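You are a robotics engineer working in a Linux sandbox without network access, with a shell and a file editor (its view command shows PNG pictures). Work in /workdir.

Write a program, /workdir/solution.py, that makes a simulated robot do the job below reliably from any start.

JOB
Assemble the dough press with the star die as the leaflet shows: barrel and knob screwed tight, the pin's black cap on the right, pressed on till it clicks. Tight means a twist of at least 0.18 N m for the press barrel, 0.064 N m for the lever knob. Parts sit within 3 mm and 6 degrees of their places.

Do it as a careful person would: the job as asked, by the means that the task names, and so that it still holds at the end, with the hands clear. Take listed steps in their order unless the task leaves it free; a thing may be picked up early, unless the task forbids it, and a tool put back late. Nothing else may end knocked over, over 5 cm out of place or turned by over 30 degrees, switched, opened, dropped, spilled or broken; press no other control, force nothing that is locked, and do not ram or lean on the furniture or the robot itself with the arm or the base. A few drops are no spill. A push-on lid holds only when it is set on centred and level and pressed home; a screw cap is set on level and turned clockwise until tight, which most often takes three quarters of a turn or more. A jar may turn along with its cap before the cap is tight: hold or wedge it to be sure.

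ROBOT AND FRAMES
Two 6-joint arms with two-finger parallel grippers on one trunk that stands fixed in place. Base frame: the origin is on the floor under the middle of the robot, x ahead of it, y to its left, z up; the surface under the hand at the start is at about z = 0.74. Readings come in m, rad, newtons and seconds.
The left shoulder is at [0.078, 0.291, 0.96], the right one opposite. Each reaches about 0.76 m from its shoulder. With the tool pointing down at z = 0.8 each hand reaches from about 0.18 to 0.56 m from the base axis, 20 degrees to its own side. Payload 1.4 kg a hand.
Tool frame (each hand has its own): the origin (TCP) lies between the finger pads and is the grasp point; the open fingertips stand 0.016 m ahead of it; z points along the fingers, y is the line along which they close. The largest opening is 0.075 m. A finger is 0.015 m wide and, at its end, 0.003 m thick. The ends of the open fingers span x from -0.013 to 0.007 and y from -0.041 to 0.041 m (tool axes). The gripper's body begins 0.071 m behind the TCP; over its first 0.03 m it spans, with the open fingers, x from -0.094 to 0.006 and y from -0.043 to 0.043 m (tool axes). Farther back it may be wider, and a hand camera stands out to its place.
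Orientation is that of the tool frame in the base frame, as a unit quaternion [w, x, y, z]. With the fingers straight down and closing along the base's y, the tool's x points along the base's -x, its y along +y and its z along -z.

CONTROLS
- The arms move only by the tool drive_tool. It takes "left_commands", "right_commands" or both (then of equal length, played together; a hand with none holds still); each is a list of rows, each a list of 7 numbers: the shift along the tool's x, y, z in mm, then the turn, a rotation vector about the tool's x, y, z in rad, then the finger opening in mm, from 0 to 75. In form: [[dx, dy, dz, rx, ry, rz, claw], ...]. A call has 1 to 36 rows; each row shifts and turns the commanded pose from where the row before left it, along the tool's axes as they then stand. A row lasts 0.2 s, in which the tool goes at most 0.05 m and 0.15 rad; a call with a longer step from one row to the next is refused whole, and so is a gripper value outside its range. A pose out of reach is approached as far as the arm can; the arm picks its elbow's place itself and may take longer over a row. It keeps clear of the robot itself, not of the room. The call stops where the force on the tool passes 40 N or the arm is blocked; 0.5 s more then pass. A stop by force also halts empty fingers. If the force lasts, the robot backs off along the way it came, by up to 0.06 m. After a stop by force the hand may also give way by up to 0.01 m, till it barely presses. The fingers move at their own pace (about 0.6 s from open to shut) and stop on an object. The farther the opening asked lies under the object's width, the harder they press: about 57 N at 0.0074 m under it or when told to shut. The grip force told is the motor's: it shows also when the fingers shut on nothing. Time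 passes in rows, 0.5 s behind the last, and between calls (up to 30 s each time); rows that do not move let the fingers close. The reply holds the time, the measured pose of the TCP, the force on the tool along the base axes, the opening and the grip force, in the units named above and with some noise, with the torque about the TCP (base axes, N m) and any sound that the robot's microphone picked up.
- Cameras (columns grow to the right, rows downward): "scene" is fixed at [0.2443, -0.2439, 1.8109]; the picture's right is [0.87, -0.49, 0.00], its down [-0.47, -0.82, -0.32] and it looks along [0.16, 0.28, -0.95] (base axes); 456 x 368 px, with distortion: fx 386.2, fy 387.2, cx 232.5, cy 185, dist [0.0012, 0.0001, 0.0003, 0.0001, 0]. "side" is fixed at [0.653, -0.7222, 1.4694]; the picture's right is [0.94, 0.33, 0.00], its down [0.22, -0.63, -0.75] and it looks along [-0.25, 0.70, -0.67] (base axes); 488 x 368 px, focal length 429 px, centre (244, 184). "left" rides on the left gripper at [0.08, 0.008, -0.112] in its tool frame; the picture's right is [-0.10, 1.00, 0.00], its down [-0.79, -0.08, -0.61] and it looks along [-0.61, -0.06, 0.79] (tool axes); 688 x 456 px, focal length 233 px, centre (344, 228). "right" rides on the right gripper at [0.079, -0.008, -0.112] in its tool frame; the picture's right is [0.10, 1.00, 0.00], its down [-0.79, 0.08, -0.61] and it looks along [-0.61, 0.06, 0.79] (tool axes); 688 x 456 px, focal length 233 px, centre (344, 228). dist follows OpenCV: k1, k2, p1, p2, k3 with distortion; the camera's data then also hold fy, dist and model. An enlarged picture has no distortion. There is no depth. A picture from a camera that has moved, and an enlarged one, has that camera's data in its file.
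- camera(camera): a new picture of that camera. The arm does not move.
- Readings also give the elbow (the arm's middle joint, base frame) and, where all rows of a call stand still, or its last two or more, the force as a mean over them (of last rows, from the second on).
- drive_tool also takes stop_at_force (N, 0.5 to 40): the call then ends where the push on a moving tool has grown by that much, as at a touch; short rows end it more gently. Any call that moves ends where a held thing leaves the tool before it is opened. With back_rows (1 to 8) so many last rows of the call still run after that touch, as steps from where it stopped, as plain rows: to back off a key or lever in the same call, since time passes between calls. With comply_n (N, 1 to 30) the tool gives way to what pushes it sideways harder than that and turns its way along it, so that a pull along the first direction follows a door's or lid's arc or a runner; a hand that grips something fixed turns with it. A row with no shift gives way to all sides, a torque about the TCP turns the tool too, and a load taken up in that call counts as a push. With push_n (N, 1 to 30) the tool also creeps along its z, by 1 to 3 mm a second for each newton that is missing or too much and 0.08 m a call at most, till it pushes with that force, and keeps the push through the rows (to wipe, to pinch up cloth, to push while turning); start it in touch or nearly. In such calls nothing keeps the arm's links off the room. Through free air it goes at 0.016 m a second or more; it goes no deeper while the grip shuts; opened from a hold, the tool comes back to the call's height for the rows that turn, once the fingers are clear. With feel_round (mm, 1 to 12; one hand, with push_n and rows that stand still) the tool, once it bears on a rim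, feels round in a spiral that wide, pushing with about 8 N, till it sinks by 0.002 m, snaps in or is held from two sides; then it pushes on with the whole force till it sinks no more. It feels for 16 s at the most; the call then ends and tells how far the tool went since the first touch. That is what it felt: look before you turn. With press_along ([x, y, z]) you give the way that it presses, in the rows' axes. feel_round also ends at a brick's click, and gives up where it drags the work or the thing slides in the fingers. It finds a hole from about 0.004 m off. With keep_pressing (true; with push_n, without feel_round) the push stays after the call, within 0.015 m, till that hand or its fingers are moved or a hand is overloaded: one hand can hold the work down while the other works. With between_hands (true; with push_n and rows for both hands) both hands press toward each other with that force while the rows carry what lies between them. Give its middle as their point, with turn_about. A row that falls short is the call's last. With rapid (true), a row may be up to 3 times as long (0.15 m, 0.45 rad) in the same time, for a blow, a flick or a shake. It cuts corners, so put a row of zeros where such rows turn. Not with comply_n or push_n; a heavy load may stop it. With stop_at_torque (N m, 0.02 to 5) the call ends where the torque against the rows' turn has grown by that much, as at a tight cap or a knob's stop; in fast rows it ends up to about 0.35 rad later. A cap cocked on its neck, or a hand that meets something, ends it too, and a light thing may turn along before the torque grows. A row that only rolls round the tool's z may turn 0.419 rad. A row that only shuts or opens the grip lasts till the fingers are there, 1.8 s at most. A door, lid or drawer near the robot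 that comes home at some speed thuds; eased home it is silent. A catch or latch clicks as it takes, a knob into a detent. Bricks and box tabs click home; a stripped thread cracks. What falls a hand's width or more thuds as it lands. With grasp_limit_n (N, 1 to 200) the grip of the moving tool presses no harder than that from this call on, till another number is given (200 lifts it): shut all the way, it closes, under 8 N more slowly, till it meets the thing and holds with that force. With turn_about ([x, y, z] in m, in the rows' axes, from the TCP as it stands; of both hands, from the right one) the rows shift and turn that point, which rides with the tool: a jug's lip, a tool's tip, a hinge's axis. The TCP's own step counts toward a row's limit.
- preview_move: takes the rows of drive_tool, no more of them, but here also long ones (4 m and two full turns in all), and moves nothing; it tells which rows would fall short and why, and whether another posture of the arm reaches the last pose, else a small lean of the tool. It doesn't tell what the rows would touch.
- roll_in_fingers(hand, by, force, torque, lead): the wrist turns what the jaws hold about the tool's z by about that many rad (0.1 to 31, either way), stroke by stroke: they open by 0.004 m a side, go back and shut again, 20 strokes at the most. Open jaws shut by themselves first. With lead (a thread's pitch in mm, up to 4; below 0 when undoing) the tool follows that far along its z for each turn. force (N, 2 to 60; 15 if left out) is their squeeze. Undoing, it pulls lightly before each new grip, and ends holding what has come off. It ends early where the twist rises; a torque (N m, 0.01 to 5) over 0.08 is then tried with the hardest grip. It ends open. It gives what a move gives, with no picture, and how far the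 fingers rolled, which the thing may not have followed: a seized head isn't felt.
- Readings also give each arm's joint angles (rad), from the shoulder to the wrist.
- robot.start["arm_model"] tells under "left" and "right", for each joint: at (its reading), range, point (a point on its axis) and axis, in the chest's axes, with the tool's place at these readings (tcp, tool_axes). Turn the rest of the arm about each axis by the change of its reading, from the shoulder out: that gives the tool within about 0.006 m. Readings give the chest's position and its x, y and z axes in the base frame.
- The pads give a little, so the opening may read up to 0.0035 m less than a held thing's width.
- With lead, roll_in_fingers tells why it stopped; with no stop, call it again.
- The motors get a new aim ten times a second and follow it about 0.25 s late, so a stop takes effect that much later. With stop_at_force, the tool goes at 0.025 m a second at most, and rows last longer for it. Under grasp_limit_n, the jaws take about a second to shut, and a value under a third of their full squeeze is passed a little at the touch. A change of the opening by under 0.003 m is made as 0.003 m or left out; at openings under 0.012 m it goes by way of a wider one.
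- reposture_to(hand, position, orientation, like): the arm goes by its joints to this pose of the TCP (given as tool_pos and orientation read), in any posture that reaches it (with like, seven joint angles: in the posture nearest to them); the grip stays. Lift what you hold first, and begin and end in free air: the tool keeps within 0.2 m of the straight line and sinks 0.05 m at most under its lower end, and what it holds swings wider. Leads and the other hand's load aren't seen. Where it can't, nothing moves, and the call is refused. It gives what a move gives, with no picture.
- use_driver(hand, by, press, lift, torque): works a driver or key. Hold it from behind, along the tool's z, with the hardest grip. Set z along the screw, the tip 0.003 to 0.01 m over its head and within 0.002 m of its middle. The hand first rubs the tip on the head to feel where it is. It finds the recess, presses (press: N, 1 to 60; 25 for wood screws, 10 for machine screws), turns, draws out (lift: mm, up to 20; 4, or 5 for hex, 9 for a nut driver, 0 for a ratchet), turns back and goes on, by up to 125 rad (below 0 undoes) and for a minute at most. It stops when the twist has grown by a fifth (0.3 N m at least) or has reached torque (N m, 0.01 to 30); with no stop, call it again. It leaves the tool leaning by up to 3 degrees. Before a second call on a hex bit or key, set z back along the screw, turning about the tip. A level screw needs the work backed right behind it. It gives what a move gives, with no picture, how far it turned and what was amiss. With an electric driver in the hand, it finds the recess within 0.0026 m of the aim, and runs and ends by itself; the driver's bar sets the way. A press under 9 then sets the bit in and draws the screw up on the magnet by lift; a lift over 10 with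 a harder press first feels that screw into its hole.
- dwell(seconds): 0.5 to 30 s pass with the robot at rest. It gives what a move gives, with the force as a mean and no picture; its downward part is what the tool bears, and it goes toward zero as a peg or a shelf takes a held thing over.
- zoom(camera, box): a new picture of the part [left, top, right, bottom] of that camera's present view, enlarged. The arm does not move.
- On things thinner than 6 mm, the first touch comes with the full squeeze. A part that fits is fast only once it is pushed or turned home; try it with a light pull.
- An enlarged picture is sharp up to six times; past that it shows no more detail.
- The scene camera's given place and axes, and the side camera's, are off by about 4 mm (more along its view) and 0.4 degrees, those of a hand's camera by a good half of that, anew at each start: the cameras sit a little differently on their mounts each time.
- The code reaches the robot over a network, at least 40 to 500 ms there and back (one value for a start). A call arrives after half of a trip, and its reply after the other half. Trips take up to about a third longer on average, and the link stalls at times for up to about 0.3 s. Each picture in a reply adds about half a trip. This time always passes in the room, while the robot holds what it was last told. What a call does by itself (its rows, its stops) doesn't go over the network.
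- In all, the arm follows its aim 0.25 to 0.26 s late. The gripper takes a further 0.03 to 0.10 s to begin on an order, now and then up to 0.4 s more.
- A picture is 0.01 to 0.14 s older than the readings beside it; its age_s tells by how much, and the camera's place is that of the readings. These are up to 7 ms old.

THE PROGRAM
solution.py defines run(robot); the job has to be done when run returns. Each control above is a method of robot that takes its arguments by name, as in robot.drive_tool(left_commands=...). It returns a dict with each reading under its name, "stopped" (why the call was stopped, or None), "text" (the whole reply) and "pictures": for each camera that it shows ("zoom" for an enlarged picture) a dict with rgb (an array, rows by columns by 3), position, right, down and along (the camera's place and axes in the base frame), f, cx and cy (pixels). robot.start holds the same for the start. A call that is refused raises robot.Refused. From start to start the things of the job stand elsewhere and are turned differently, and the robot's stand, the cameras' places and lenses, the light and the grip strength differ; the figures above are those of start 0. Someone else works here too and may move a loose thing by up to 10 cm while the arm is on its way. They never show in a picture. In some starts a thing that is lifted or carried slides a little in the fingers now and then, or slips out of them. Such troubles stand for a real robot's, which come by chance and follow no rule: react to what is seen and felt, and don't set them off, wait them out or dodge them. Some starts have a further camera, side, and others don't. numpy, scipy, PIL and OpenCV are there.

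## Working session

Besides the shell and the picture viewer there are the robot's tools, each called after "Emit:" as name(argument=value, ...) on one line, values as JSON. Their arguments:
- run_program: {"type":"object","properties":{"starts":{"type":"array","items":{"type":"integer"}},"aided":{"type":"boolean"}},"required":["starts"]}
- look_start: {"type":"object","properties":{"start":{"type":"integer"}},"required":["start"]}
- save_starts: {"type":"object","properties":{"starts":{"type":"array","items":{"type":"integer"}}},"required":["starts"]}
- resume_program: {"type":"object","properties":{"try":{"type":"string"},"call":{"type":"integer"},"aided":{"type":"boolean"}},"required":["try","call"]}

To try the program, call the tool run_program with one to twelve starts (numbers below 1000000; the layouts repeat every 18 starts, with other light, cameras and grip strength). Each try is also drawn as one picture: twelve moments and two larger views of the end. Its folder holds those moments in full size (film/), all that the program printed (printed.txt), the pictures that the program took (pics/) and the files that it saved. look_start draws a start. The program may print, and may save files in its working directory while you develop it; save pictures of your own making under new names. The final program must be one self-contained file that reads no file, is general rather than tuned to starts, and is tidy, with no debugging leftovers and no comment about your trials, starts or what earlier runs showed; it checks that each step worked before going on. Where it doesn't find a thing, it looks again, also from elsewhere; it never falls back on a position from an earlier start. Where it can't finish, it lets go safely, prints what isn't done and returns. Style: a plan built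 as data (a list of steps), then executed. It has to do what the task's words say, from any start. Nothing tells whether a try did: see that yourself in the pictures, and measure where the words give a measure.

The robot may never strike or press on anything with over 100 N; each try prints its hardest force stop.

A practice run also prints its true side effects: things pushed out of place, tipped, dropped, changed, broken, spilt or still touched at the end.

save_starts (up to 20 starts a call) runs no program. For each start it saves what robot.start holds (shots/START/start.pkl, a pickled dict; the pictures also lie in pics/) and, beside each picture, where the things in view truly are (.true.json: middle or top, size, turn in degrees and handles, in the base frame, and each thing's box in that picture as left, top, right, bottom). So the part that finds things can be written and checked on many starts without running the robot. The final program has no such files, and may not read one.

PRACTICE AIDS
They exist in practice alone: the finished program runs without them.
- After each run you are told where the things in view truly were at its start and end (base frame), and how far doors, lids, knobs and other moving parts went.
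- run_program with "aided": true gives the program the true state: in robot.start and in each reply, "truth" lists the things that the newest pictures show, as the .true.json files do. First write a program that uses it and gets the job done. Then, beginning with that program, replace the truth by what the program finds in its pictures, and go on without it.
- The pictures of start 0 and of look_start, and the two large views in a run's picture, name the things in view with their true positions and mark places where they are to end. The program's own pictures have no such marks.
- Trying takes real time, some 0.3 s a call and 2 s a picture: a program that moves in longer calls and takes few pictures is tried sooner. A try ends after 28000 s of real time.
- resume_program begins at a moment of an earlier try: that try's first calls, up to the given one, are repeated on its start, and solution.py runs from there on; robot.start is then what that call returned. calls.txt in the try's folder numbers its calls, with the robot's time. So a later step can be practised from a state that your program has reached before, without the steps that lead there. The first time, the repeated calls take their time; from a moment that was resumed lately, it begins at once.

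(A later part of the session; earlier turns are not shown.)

Emit:
run_program(starts=[1,6,2,7], aided=true)

```text
start 1: the program ran to its end; ended at 113 s after 64 calls; force stops 0; side effects: none; picture: runs/029_start1/film.png
truly, at the start (base frame, m): press stand middle [0.475, 0.033, 0.837], turned 99.0 degrees; catch dish middle [0.369, 0.203, 0.751], turned -66.0 degrees; star die middle [0.374, -0.11, 0.747], turned -88.0 degrees; press piston middle [0.279, -0.129, 0.777], turned -38.0 degrees; press lever middle [0.538, 0.266, 0.756], turned 66.0 degrees; pivot pin middle [0.526, 0.178, 0.78], turned 108.0 degrees; press barrel middle [0.596, -0.103, 0.766], turned -134.0 degrees; pin cap middle [0.547, -0.211, 0.749], turned 101.0 degrees; lever knob middle [0.437, -0.109, 0.757], turned -138.0 degrees; salt dough tub middle [0.358, -0.43, 0.771], turned -78.0 degrees; brown carton left bottom flap middle [0.323, -0.615, 0.748], turned to 0.0 degrees (shut 90.0, open 0.0); brown carton front bottom flap middle [0.319, -0.645, 0.742], turned to 0.0 degrees (shut 90.0, open 0.0); play colour box middle [0.483, -0.425, 0.765], turned -97.0 degrees; brown carton left wall middle [0.403, -0.615, 0.748], turned to 2.0 degrees (shut 90.0, open 0.0); pin block middle [0.526, 0.178, 0.762], turned -72.0 degrees; noodle die middle [0.328, -0.2, 0.747], turned 90.0 degrees
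truly, at the end (base frame, m): press stand middle [0.459, 0.035, 0.837], turned -105.0 degrees; catch dish middle [0.369, 0.203, 0.751], turned -66.0 degrees; star die middle [0.374, -0.11, 0.747], turned -88.0 degrees; press piston middle [0.279, -0.129, 0.777], turned -38.0 degrees; press lever middle [0.538, 0.266, 0.756], turned 66.0 degrees; pivot pin middle [0.526, 0.178, 0.78], turned 108.0 degrees; press barrel middle [0.596, -0.103, 0.766], turned -134.0 degrees; pin cap middle [0.547, -0.211, 0.749], turned 101.0 degrees; lever knob middle [0.437, -0.109, 0.757], turned -138.0 degrees; door lever middle [0.089, 0.472, 1.021], turned to -0.0 degrees (shut 0.0, open 40.0); salt dough tub middle [0.358, -0.43, 0.771], turned -78.0 degrees; noodle die middle [0.328, -0.2, 0.747], turned 90.0 degrees; play colour box middle [0.483, -0.425, 0.765], turned -97.0 degrees; brown carton left bottom flap middle [0.323, -0.615, 0.748], turned to 0.0 degrees (shut 90.0, open 0.0); brown carton front bottom flap middle [0.319, -0.645, 0.742], turned to 0.0 degrees (shut 90.0, open 0.0); pin block middle [0.526, 0.178, 0.762], turned -72.0 degrees
truly, parts that move: brown carton left bottom flap turns from 90 (shut) to 0 (open) degrees: 0 at the start, 0 to 0 on the way, 0 at the end; brown carton front bottom flap turns from 90 (shut) to 0 (open) degrees: 0 at the start, 0 to 0 on the way, 0 at the end; brown carton left wall turns from 90 (shut) to 0 (open) degrees: 2 at the start, 2 to 2 on the way, 2 at the end; door lever turns from 0 (shut) to 40 (open) degrees: -0 at the start, -0 to -0 on the way, -0 at the end; door turns from 0 (shut) to 100 (open) degrees: 0 at the start, 0 to 0 on the way, 0 at the end
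end 64 113s cpu 8

start 6: the program ran to its end; ended at 176 s after 113 calls; force stops 0; side effects: none; picture: runs/029_start6/film.png
truly, at the start (base frame, m): press stand middle [0.607, 0.071, 0.837], turned -8.0 degrees; catch dish middle [0.379, 0.309, 0.751], turned -139.0 degrees; star die middle [0.426, 0.034, 0.747], turned -83.0 degrees; press piston middle [0.455, -0.086, 0.777], turned -39.0 degrees; press lever middle [0.533, 0.272, 0.756], turned -60.0 degrees; pivot pin middle [0.443, 0.152, 0.78], turned 107.0 degrees; press barrel middle [0.587, -0.157, 0.766], turned -179.0 degrees; pin cap middle [0.444, -0.229, 0.749], turned 132.0 degrees; lever knob middle [0.454, -0.175, 0.757], turned 73.0 degrees; salt dough tub middle [0.408, -0.43, 0.771], turned -78.0 degrees; pin block middle [0.443, 0.152, 0.762], turned -73.0 degrees; brown carton left bottom flap middle [0.373, -0.615, 0.748], turned to 0.0 degrees (shut 90.0, open 0.0); door lever middle [0.138, 0.472, 1.021], turned to -0.0 degrees (shut 0.0, open 40.0); brown carton front bottom flap middle [0.369, -0.645, 0.742], turned to 0.0 degrees (shut 90.0, open 0.0); brown carton left wall middle [0.453, -0.615, 0.748], turned to 2.0 degrees (shut 90.0, open 0.0); play colour box middle [0.533, -0.425, 0.765], turned -97.0 degrees
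truly, at the end (base frame, m): press stand middle [0.473, 0.02, 0.837], turned -105.0 degrees; catch dish middle [0.379, 0.309, 0.751], turned -139.0 degrees; star die middle [0.369, -0.108, 0.747], turned -68.0 degrees; press piston middle [0.455, -0.086, 0.777], turned -39.0 degrees; press lever middle [0.533, 0.272, 0.756], turned -60.0 degrees; pivot pin middle [0.443, 0.152, 0.78], turned 107.0 degrees; press barrel middle [0.587, -0.157, 0.766], turned -179.0 degrees; pin cap middle [0.444, -0.229, 0.749], turned 132.0 degrees; lever knob middle [0.454, -0.175, 0.757], turned 73.0 degrees; door lever middle [0.138, 0.472, 1.021], turned to -0.0 degrees (shut 0.0, open 40.0); salt dough tub middle [0.408, -0.43, 0.771], turned -78.0 degrees; noodle die middle [0.378, -0.2, 0.747], turned 90.0 degrees; pin block middle [0.443, 0.152, 0.762], turned -73.0 degrees; door middle [-0.15, 0.472, 0.999], turned to 0.0 degrees (shut 0.0, open 100.0); play colour box middle [0.533, -0.425, 0.765], turned -97.0 degrees; brown carton left bottom flap middle [0.373, -0.615, 0.748], turned to 0.0 degrees (shut 90.0, open 0.0)
truly, parts that move: brown carton left bottom flap turns from 90 (shut) to 0 (open) degrees: 0 at the start, 0 to 0 on the way, 0 at the end; door lever turns from 0 (shut) to 40 (open) degrees: -0 at the start, -0 to -0 on the way, -0 at the end; brown carton front bottom flap turns from 90 (shut) to 0 (open) degrees: 0 at the start, 0 to 0 on the way, 0 at the end; brown carton left wall turns from 90 (shut) to 0 (open) degrees: 2 at the start, 2 to 2 on the way, 2 at the end; door turns from 0 (shut) to 100 (open) degrees: 0 at the start, 0 to 0 on the way, 0 at the end
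[32 36s] trouble with 'measure the hands against the stand': the stand is not where it was
[52 72s] trouble with 'set the stand where both hands reach it': no free way for the left arm
end 113 176s cpu 12

start 2: the program ran to its end; ended at 98 s after 48 calls; force stops 0; side effects: none; picture: runs/029_start2/film.png
truly, at the start (base frame, m): press stand middle [0.55, -0.004, 0.837], turned -80.0 degrees; catch dish middle [0.351, 0.069, 0.751], turned 118.0 degrees; star die middle [0.347, -0.071, 0.747], turned -156.0 degrees; press piston middle [0.545, -0.242, 0.777], turned 45.0 degrees; press lever middle [0.465, 0.244, 0.756], turned 18.0 degrees; pivot pin middle [0.601, 0.148, 0.78], turned 118.0 degrees; press barrel middle [0.647, -0.137, 0.766], turned -109.0 degrees; pin cap middle [0.512, -0.161, 0.749], turned 43.0 degrees; lever knob middle [0.427, -0.135, 0.757], turned 18.0 degrees; noodle die middle [0.378, -0.2, 0.747], turned 90.0 degrees; salt dough tub middle [0.408, -0.43, 0.771], turned -78.0 degrees; door lever middle [0.138, 0.472, 1.021], turned to -0.0 degrees (shut 0.0, open 40.0); pin block middle [0.601, 0.148, 0.762], turned -62.0 degrees; play colour box middle [0.533, -0.425, 0.765], turned -97.0 degrees
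truly, at the end (base frame, m): press stand middle [0.501, 0.016, 0.837], turned -109.0 degrees; catch dish middle [0.351, 0.069, 0.751], turned 118.0 degrees; star die middle [0.347, -0.071, 0.747], turned -156.0 degrees; press piston middle [0.545, -0.242, 0.777], turned 45.0 degrees; press lever middle [0.465, 0.244, 0.756], turned 18.0 degrees; pivot pin middle [0.601, 0.148, 0.78], turned 118.0 degrees; press barrel middle [0.647, -0.137, 0.766], turned -109.0 degrees; pin cap middle [0.512, -0.161, 0.749], turned 43.0 degrees; lever knob middle [0.427, -0.135, 0.757], turned 18.0 degrees; door lever middle [0.138, 0.472, 1.021], turned to -0.0 degrees (shut 0.0, open 40.0); salt dough tub middle [0.408, -0.43, 0.771], turned -78.0 degrees; noodle die middle [0.378, -0.2, 0.747], turned 90.0 degrees; play colour box middle [0.533, -0.425, 0.765], turned -97.0 degrees; door middle [-0.15, 0.472, 0.999], turned to 0.0 degrees (shut 0.0, open 100.0); brown carton left bottom flap middle [0.373, -0.615, 0.748], turned to 0.0 degrees (shut 90.0, open 0.0); brown carton front bottom flap middle [0.369, -0.645, 0.742], turned to 0.0 degrees (shut 90.0, open 0.0)
truly, parts that move: door lever turns from 0 (shut) to 40 (open) degrees: -0 at the start, -0 to -0 on the way, -0 at the end; door turns from 0 (shut) to 100 (open) degrees: 0 at the start, 0 to 0 on the way, 0 at the end; brown carton left bottom flap turns from 90 (shut) to 0 (open) degrees: 0 at the start, 0 to 0 on the way, 0 at the end; brown carton front bottom flap turns from 90 (shut) to 0 (open) degrees: 0 at the start, 0 to 0 on the way, 0 at the end
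end 48 97s cpu 4

start 7: the program ran to its end; ended at 65 s after 55 calls; force stops 0; side effects: none; picture: runs/029_start7/film.png
truly, at the start (base frame, m): press stand middle [0.496, 0.088, 0.837], turned -88.0 degrees; catch dish middle [0.326, 0.316, 0.751], turned -92.0 degrees; star die middle [0.31, -0.022, 0.747], turned 122.0 degrees; press piston middle [0.44, -0.127, 0.777], turned 175.0 degrees; press lever middle [0.445, 0.376, 0.756], turned 55.0 degrees; pivot pin middle [0.544, 0.265, 0.78], turned 51.0 degrees; press barrel middle [0.528, -0.046, 0.775], turned 87.0 degrees; pin cap middle [0.443, -0.027, 0.749], turned -164.0 degrees; lever knob middle [0.382, -0.013, 0.757], turned 116.0 degrees; salt dough tub middle [0.358, -0.33, 0.771], turned -78.0 degrees; brown carton left bottom flap middle [0.323, -0.515, 0.748], turned to 0.0 degrees (shut 90.0, open 0.0); brown carton front bottom flap middle [0.319, -0.545, 0.742], turned to 0.0 degrees (shut 90.0, open 0.0); brown carton left wall middle [0.403, -0.515, 0.748], turned to 2.0 degrees (shut 90.0, open 0.0); play colour box middle [0.483, -0.325, 0.765], turned -97.0 degrees; brown carton left top flap middle [0.483, -0.515, 0.748], turned to 0.0 degrees (shut 90.0, open 0.0); pin block middle [0.544, 0.265, 0.762], turned -129.0 degrees
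truly, at the end (base frame, m): press stand middle [0.454, 0.088, 0.837], turned -104.0 degrees; catch dish middle [0.326, 0.316, 0.751], turned -92.0 degrees; star die middle [0.31, -0.022, 0.747], turned 122.0 degrees; press piston middle [0.44, -0.127, 0.777], turned 175.0 degrees; press lever middle [0.445, 0.376, 0.756], turned 55.0 degrees; pivot pin middle [0.544, 0.265, 0.78], turned 51.0 degrees; press barrel middle [0.528, -0.046, 0.775], turned 87.0 degrees; pin cap middle [0.443, -0.027, 0.749], turned -164.0 degrees; lever knob middle [0.382, -0.013, 0.757], turned 116.0 degrees; door lever middle [0.089, 0.572, 1.021], turned to -0.0 degrees (shut 0.0, open 40.0); salt dough tub middle [0.358, -0.33, 0.771], turned -78.0 degrees; brown carton left bottom flap middle [0.323, -0.515, 0.748], turned to 0.0 degrees (shut 90.0, open 0.0); brown carton front bottom flap middle [0.319, -0.545, 0.742], turned to 0.0 degrees (shut 90.0, open 0.0); play colour box middle [0.483, -0.325, 0.765], turned -97.0 degrees; noodle die middle [0.328, -0.1, 0.747], turned 90.0 degrees; brown carton left wall middle [0.403, -0.515, 0.748], turned to 2.0 degrees (shut 90.0, open 0.0)
truly, parts that move: brown carton left bottom flap turns from 90 (shut) to 0 (open) degrees: 0 at the start, 0 to 0 on the way, 0 at the end; brown carton front bottom flap turns from 90 (shut) to 0 (open) degrees: 0 at the start, 0 to 0 on the way, 0 at the end; brown carton left wall turns from 90 (shut) to 0 (open) degrees: 2 at the start, 2 to 2 on the way, 2 at the end; brown carton left top flap turns from 90 (shut) to 0 (open) degrees: 0 at the start, 0 to 0 on the way, 0 at the end; brown carton front top flap turns from 90 (shut) to 0 (open) degrees: 0 at the start, 0 to 0 on the way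, 0 at the end; door lever turns from 0 (shut) to 40 (open) degrees: -0 at the start, -0 to -0 on the way, -0 at the end
end 55 65s cpu 4
```

```bash
cd /workdir/runs; cut -c1-210 029_start6/log.txt | grep -v "locate" | head -70; head -12 029_start6/calls.txt; ls 029_start6/pics | head -20
```

```text
[0 0s] STEP 0 find the stand and the parts cpu 0
[18 6s]  survey  .. -> None 
[18 6s]   true stand [607.  71.  -8.] believed [603.97  76.43  -7.61]
[18 6s] PRINT done: find the stand and the parts
[18 6s] STEP 1 measure the hands against the stand cpu 2
[20 14s]      fit 0027_stand ok  sup 0.87 cov 0.94 n 741 f 464 moved [-3.6  2.1 -6.2  1.   1.2 -1.1] sd [0.2 0.1 0.1 0.1 0.1 0.1] sight
[22 18s]      fit 0028_stand ok  sup 0.95 cov 0.92 n 791 f 434 moved [ 3.2  2.6 -0.1  0.  -0.5 -0.2] sd [0.1 0.2 0.2 0.1 0.1 0.1] sight
[24 20s]      fit 0029_stand ok  sup 0.88 cov 0.91 n 764 f 462 moved [ 6.1 -1.2  0.9  0.1 -0.2 -0.4] sd [0.2 0.2 0.2 0.1 0.1 0.1] sight
[27 28s]      fit 0030_stand ok  sup 0.96 cov 0.95 n 711 f 376 moved [-0.6 -4.8 -3.2  1.   2.  -1.5] sd [0.2 0.2 0.2 0.1 0.1 0.1] sight
[29 31s]      fit 0031_stand ok  sup 0.98 cov 0.95 n 586 f 433 moved [-0.9 -1.4 -0.7  0.3  0.2  0.1] sd [0.1 0.4 0.2 0.1 0.1 0.1] sight
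[30 36s]   TRUE-MOVE press stand 46 mm to [561.  73. 837.] tilt 0
[31 36s]      fit 0032_stand BAD sup 0.16 cov 0.76 n 740 f 507 moved [ 3.1  3.7  2.  -0.1 -0.3  0.1] sd [0.7 0.3 0.3 0.1 0.3 0.4] sight
[32 36s]      fit 0033_stand BAD sup 0.26 cov 0.77 n 669 f 462 moved [-2.9  8.5  1.5  0.2 -0.2  4.7] sd [0.7 0.2 0.3 0.1 0.4 0.5] sight
[32 36s] TROUBLE the stand is not where it was see_stand<calibrate<run<run<<module><_run_code<_run_module_as_main
[32 36s] PRINT trouble with 'measure the hands against the stand': the stand is not where it was
[37 42s]  survey  .. -> None 
[37 42s] STEP 1 measure the hands against the stand cpu 4
[39 46s]      fit 0036_stand ok  sup 0.92 cov 0.95 n 586 f 420 moved [ 0.5 -0.7  0.3 -0.1  0.1 -0. ] sd [0.2 0.1 0.2 0.1 0.2 0.1] sight
[41 51s]      fit 0037_stand ok  sup 0.92 cov 0.89 n 605 f 357 moved [ 0.2  1.  -1.1 -0.3  0.1  0.1] sd [0.1 0.2 0.2 0.1 0.1 0.1] sight
[43 56s]      fit 0038_stand ok  sup 0.92 cov 0.94 n 792 f 499 moved [-2.1 -2.6  0.5  0.3  0.4 -0.4] sd [0.2 0.1 0.1 0.1 0.1 0.1] sight
[46 64s]      fit 0039_stand ok  sup 0.95 cov 0.94 n 690 f 376 moved [-0.6  0.5 -0.2 -0.   0.1  0. ] sd [0.2 0.1 0.2 0.1 0.1 0.1] sight
[48 67s]      fit 0040_stand ok  sup 0.96 cov 0.94 n 687 f 431 moved [-0.5 -1.  -0.1  0.   0.1  0. ] sd [0.1 0.3 0.2 0.1 0.1 0.1] sight
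[50 72s]      fit 0041_stand ok  sup 0.88 cov 0.94 n 674 f 514 moved [-0.8  3.2  1.5  0.2 -0.3  0.2] sd [0.2 0.1 0.1 0.  0.1 0.1] sight
[50 72s]   true stand [561.  73.   5.] believed [557.75  77.57   5.17]
[50 72s] PRINT done: measure the hands against the stand
[50 72s] STEP 2 set the stand where both hands reach it cpu 6
[52 72s]  plan_carry  die -> <die right hold 5 mark 0.64 rest [ 365. -105.  740.]> 
[52 72s] TROUBLE no free way for the left arm route<travel<park<approach<pick<set_aside<place_stand<run<run<<module><_run_code<_run_module_as_main
[52 72s] PRINT trouble with 'set the stand where both hands reach it': no free way for the left arm
[56 81s]  survey  .. -> None 
[56 81s] STEP 2 set the stand where both hands reach it cpu 8
[58 81s]  plan_carry  die -> <die right hold 5 mark 0.62 rest [ 365. -105.  740.]> 
[61 89s]      fit 0042_die ok  sup 0.96 cov 0.94 n 304 f 699 moved [ 0.1 -1.9  0.1 -0.   0.2  0. ] sd [0.2 0.1 0.2 0.2 0.2 5. ] sight
[65 94s]      fit 0043_die ok  sup 0.98 cov 0.92 n 338 f 699 moved [ 0.4  1.3  0.5  0.1 -0.   0. ] sd [0.2 0.1 0.1 0.1 0.1 5. ] sight
[68 98s]      fit 0044_die ok  sup 0.83 cov 0.91 n 421 f 1073 moved [-0.7  1.4  0.6  0.   0.   0. ] sd [0.2 0.1 0.1 0.1 0.1 0.7] see_load
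[68 98s]  pick  <die right hold 5 mark 0.62 rest [ 365. -105.  740.]> -> None 
[70 100s]      fit 0045_die ok  sup 0.83 cov 0.94 n 421 f 1073 moved [ 0.  0. -0. -0. -0. -0.] sd [0.2 0.1 0.1 0.1 0.1 0.7] see_load
[79 112s]      fit 0046_die ok  sup 0.95 cov 0.95 n 301 f 699 moved [-0.8  0.9 -1.  -0.1  0.1 -0. ] sd [0.2 0.2 0.2 0.2 0.2 5. ] sight
[79 112s]  put_down  <die right hold 5 mark 0.62 rest [ 365. -105.  740.]> -> None 
[82 117s]      fit 0047_stand ok  sup 0.98 cov 0.95 n 452 f 401 moved [-1.  -2.2  0.2  0.1 -0.  -0.1] sd [0.2 0.1 0.1 0.  0.1 0.1] sight
[88 124s]      fit 0048_stand ok  sup 0.93 cov 0.95 n 535 f 338 moved [ 0.1  0.4 -0.1  0.1 -0.   0.2] sd [0.2 0.1 0.1 0.  0.1 0.1] sight
[94 137s]      fit 0049_stand ok  sup 0.97 cov 0.95 n 459 f 396 moved [-0.  -0.5  0.9 -0.  -0.1 -0.1] sd [0.2 0.1 0.1 0.  0.1 0.1] sight
[94 137s]  carry_stand  left .. .. -> None 
[98 145s]      fit 0050_stand ok  sup 1.00 cov 1.00 n 153 f 233 moved [-1.8 -0.3  0.3 -0.  -0.1  0.1] sd [0.8 0.9 0.4 0.3 0.2 0.4] sight
[104 153s]      fit 0051_stand ok  sup 0.99 cov 1.00 n 245 f 233 moved [-0.6 -0.1 -0.7  0.  -0.1  0.1] sd [0.5 0.7 0.5 0.2 0.1 0.4] sight
[111 172s]      fit 0052_stand ok  sup 0.98 cov 0.98 n 154 f 233 moved [-2.1  2.7 -0.5 -0.1  0.  -0.9] sd [1.1 1.  0.4 0.3 0.2 1. ] sight
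[111 172s]  carry_stand  right .. .. -> None 
[112 172s]   true stand [ 473.   20. -105.] believed [ 468.21   26.79 -104.95]
[112 172s] PRINT done: set the stand where both hands reach it
[112 172s] PRINT done: slide the dish under the shelf
[112 172s] PRINT done: lay the star die on the neck
[112 172s] PRINT done: set the barrel on the neck
[112 172s] PRINT done: screw the barrel tight
[112 172s] PRINT done: put the piston in the barrel
[112 172s] PRINT done: lay the lever in the slot
[112 172s] PRINT done: push the pin in from the left
[112 172s] PRINT done: press the cap on from the right till it clicks
[112 172s] PRINT done: set the knob on the stud
[112 172s] PRINT done: screw the knob tight
[112 172s] PRINT done: centre the lever
[112 172s] PRINT done: push the pin's head home
[112 172s] STEP 15 take the hands clear cpu 12
[113 176s]   true stand [ 473.   20. -105.] believed [ 468.21   26.79 -104.95]
[113 176s] PRINT done: take the hands clear
1 3.2 s drive_tool
2 6.5 s drive_tool
3 6.6 s camera
4 6.9 s zoom
5 7.4 s zoom
6 7.5 s zoom
7 7.7 s zoom
8 8.0 s zoom
9 8.2 s zoom
10 8.4 s zoom
11 8.6 s zoom
12 8.9 s zoom
000_left.json
000_left.png
000_right.json
000_right.png
000_scene.json
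000_scene.png
000_side.json
000_side.png
004_scene.json
004_scene.png
005_zoom.json
005_zoom.png
006_zoom.json
006_zoom.png
007_zoom.json
007_zoom.png
008_zoom.json
008_zoom.png
009_zoom.json
009_zoom.png
```

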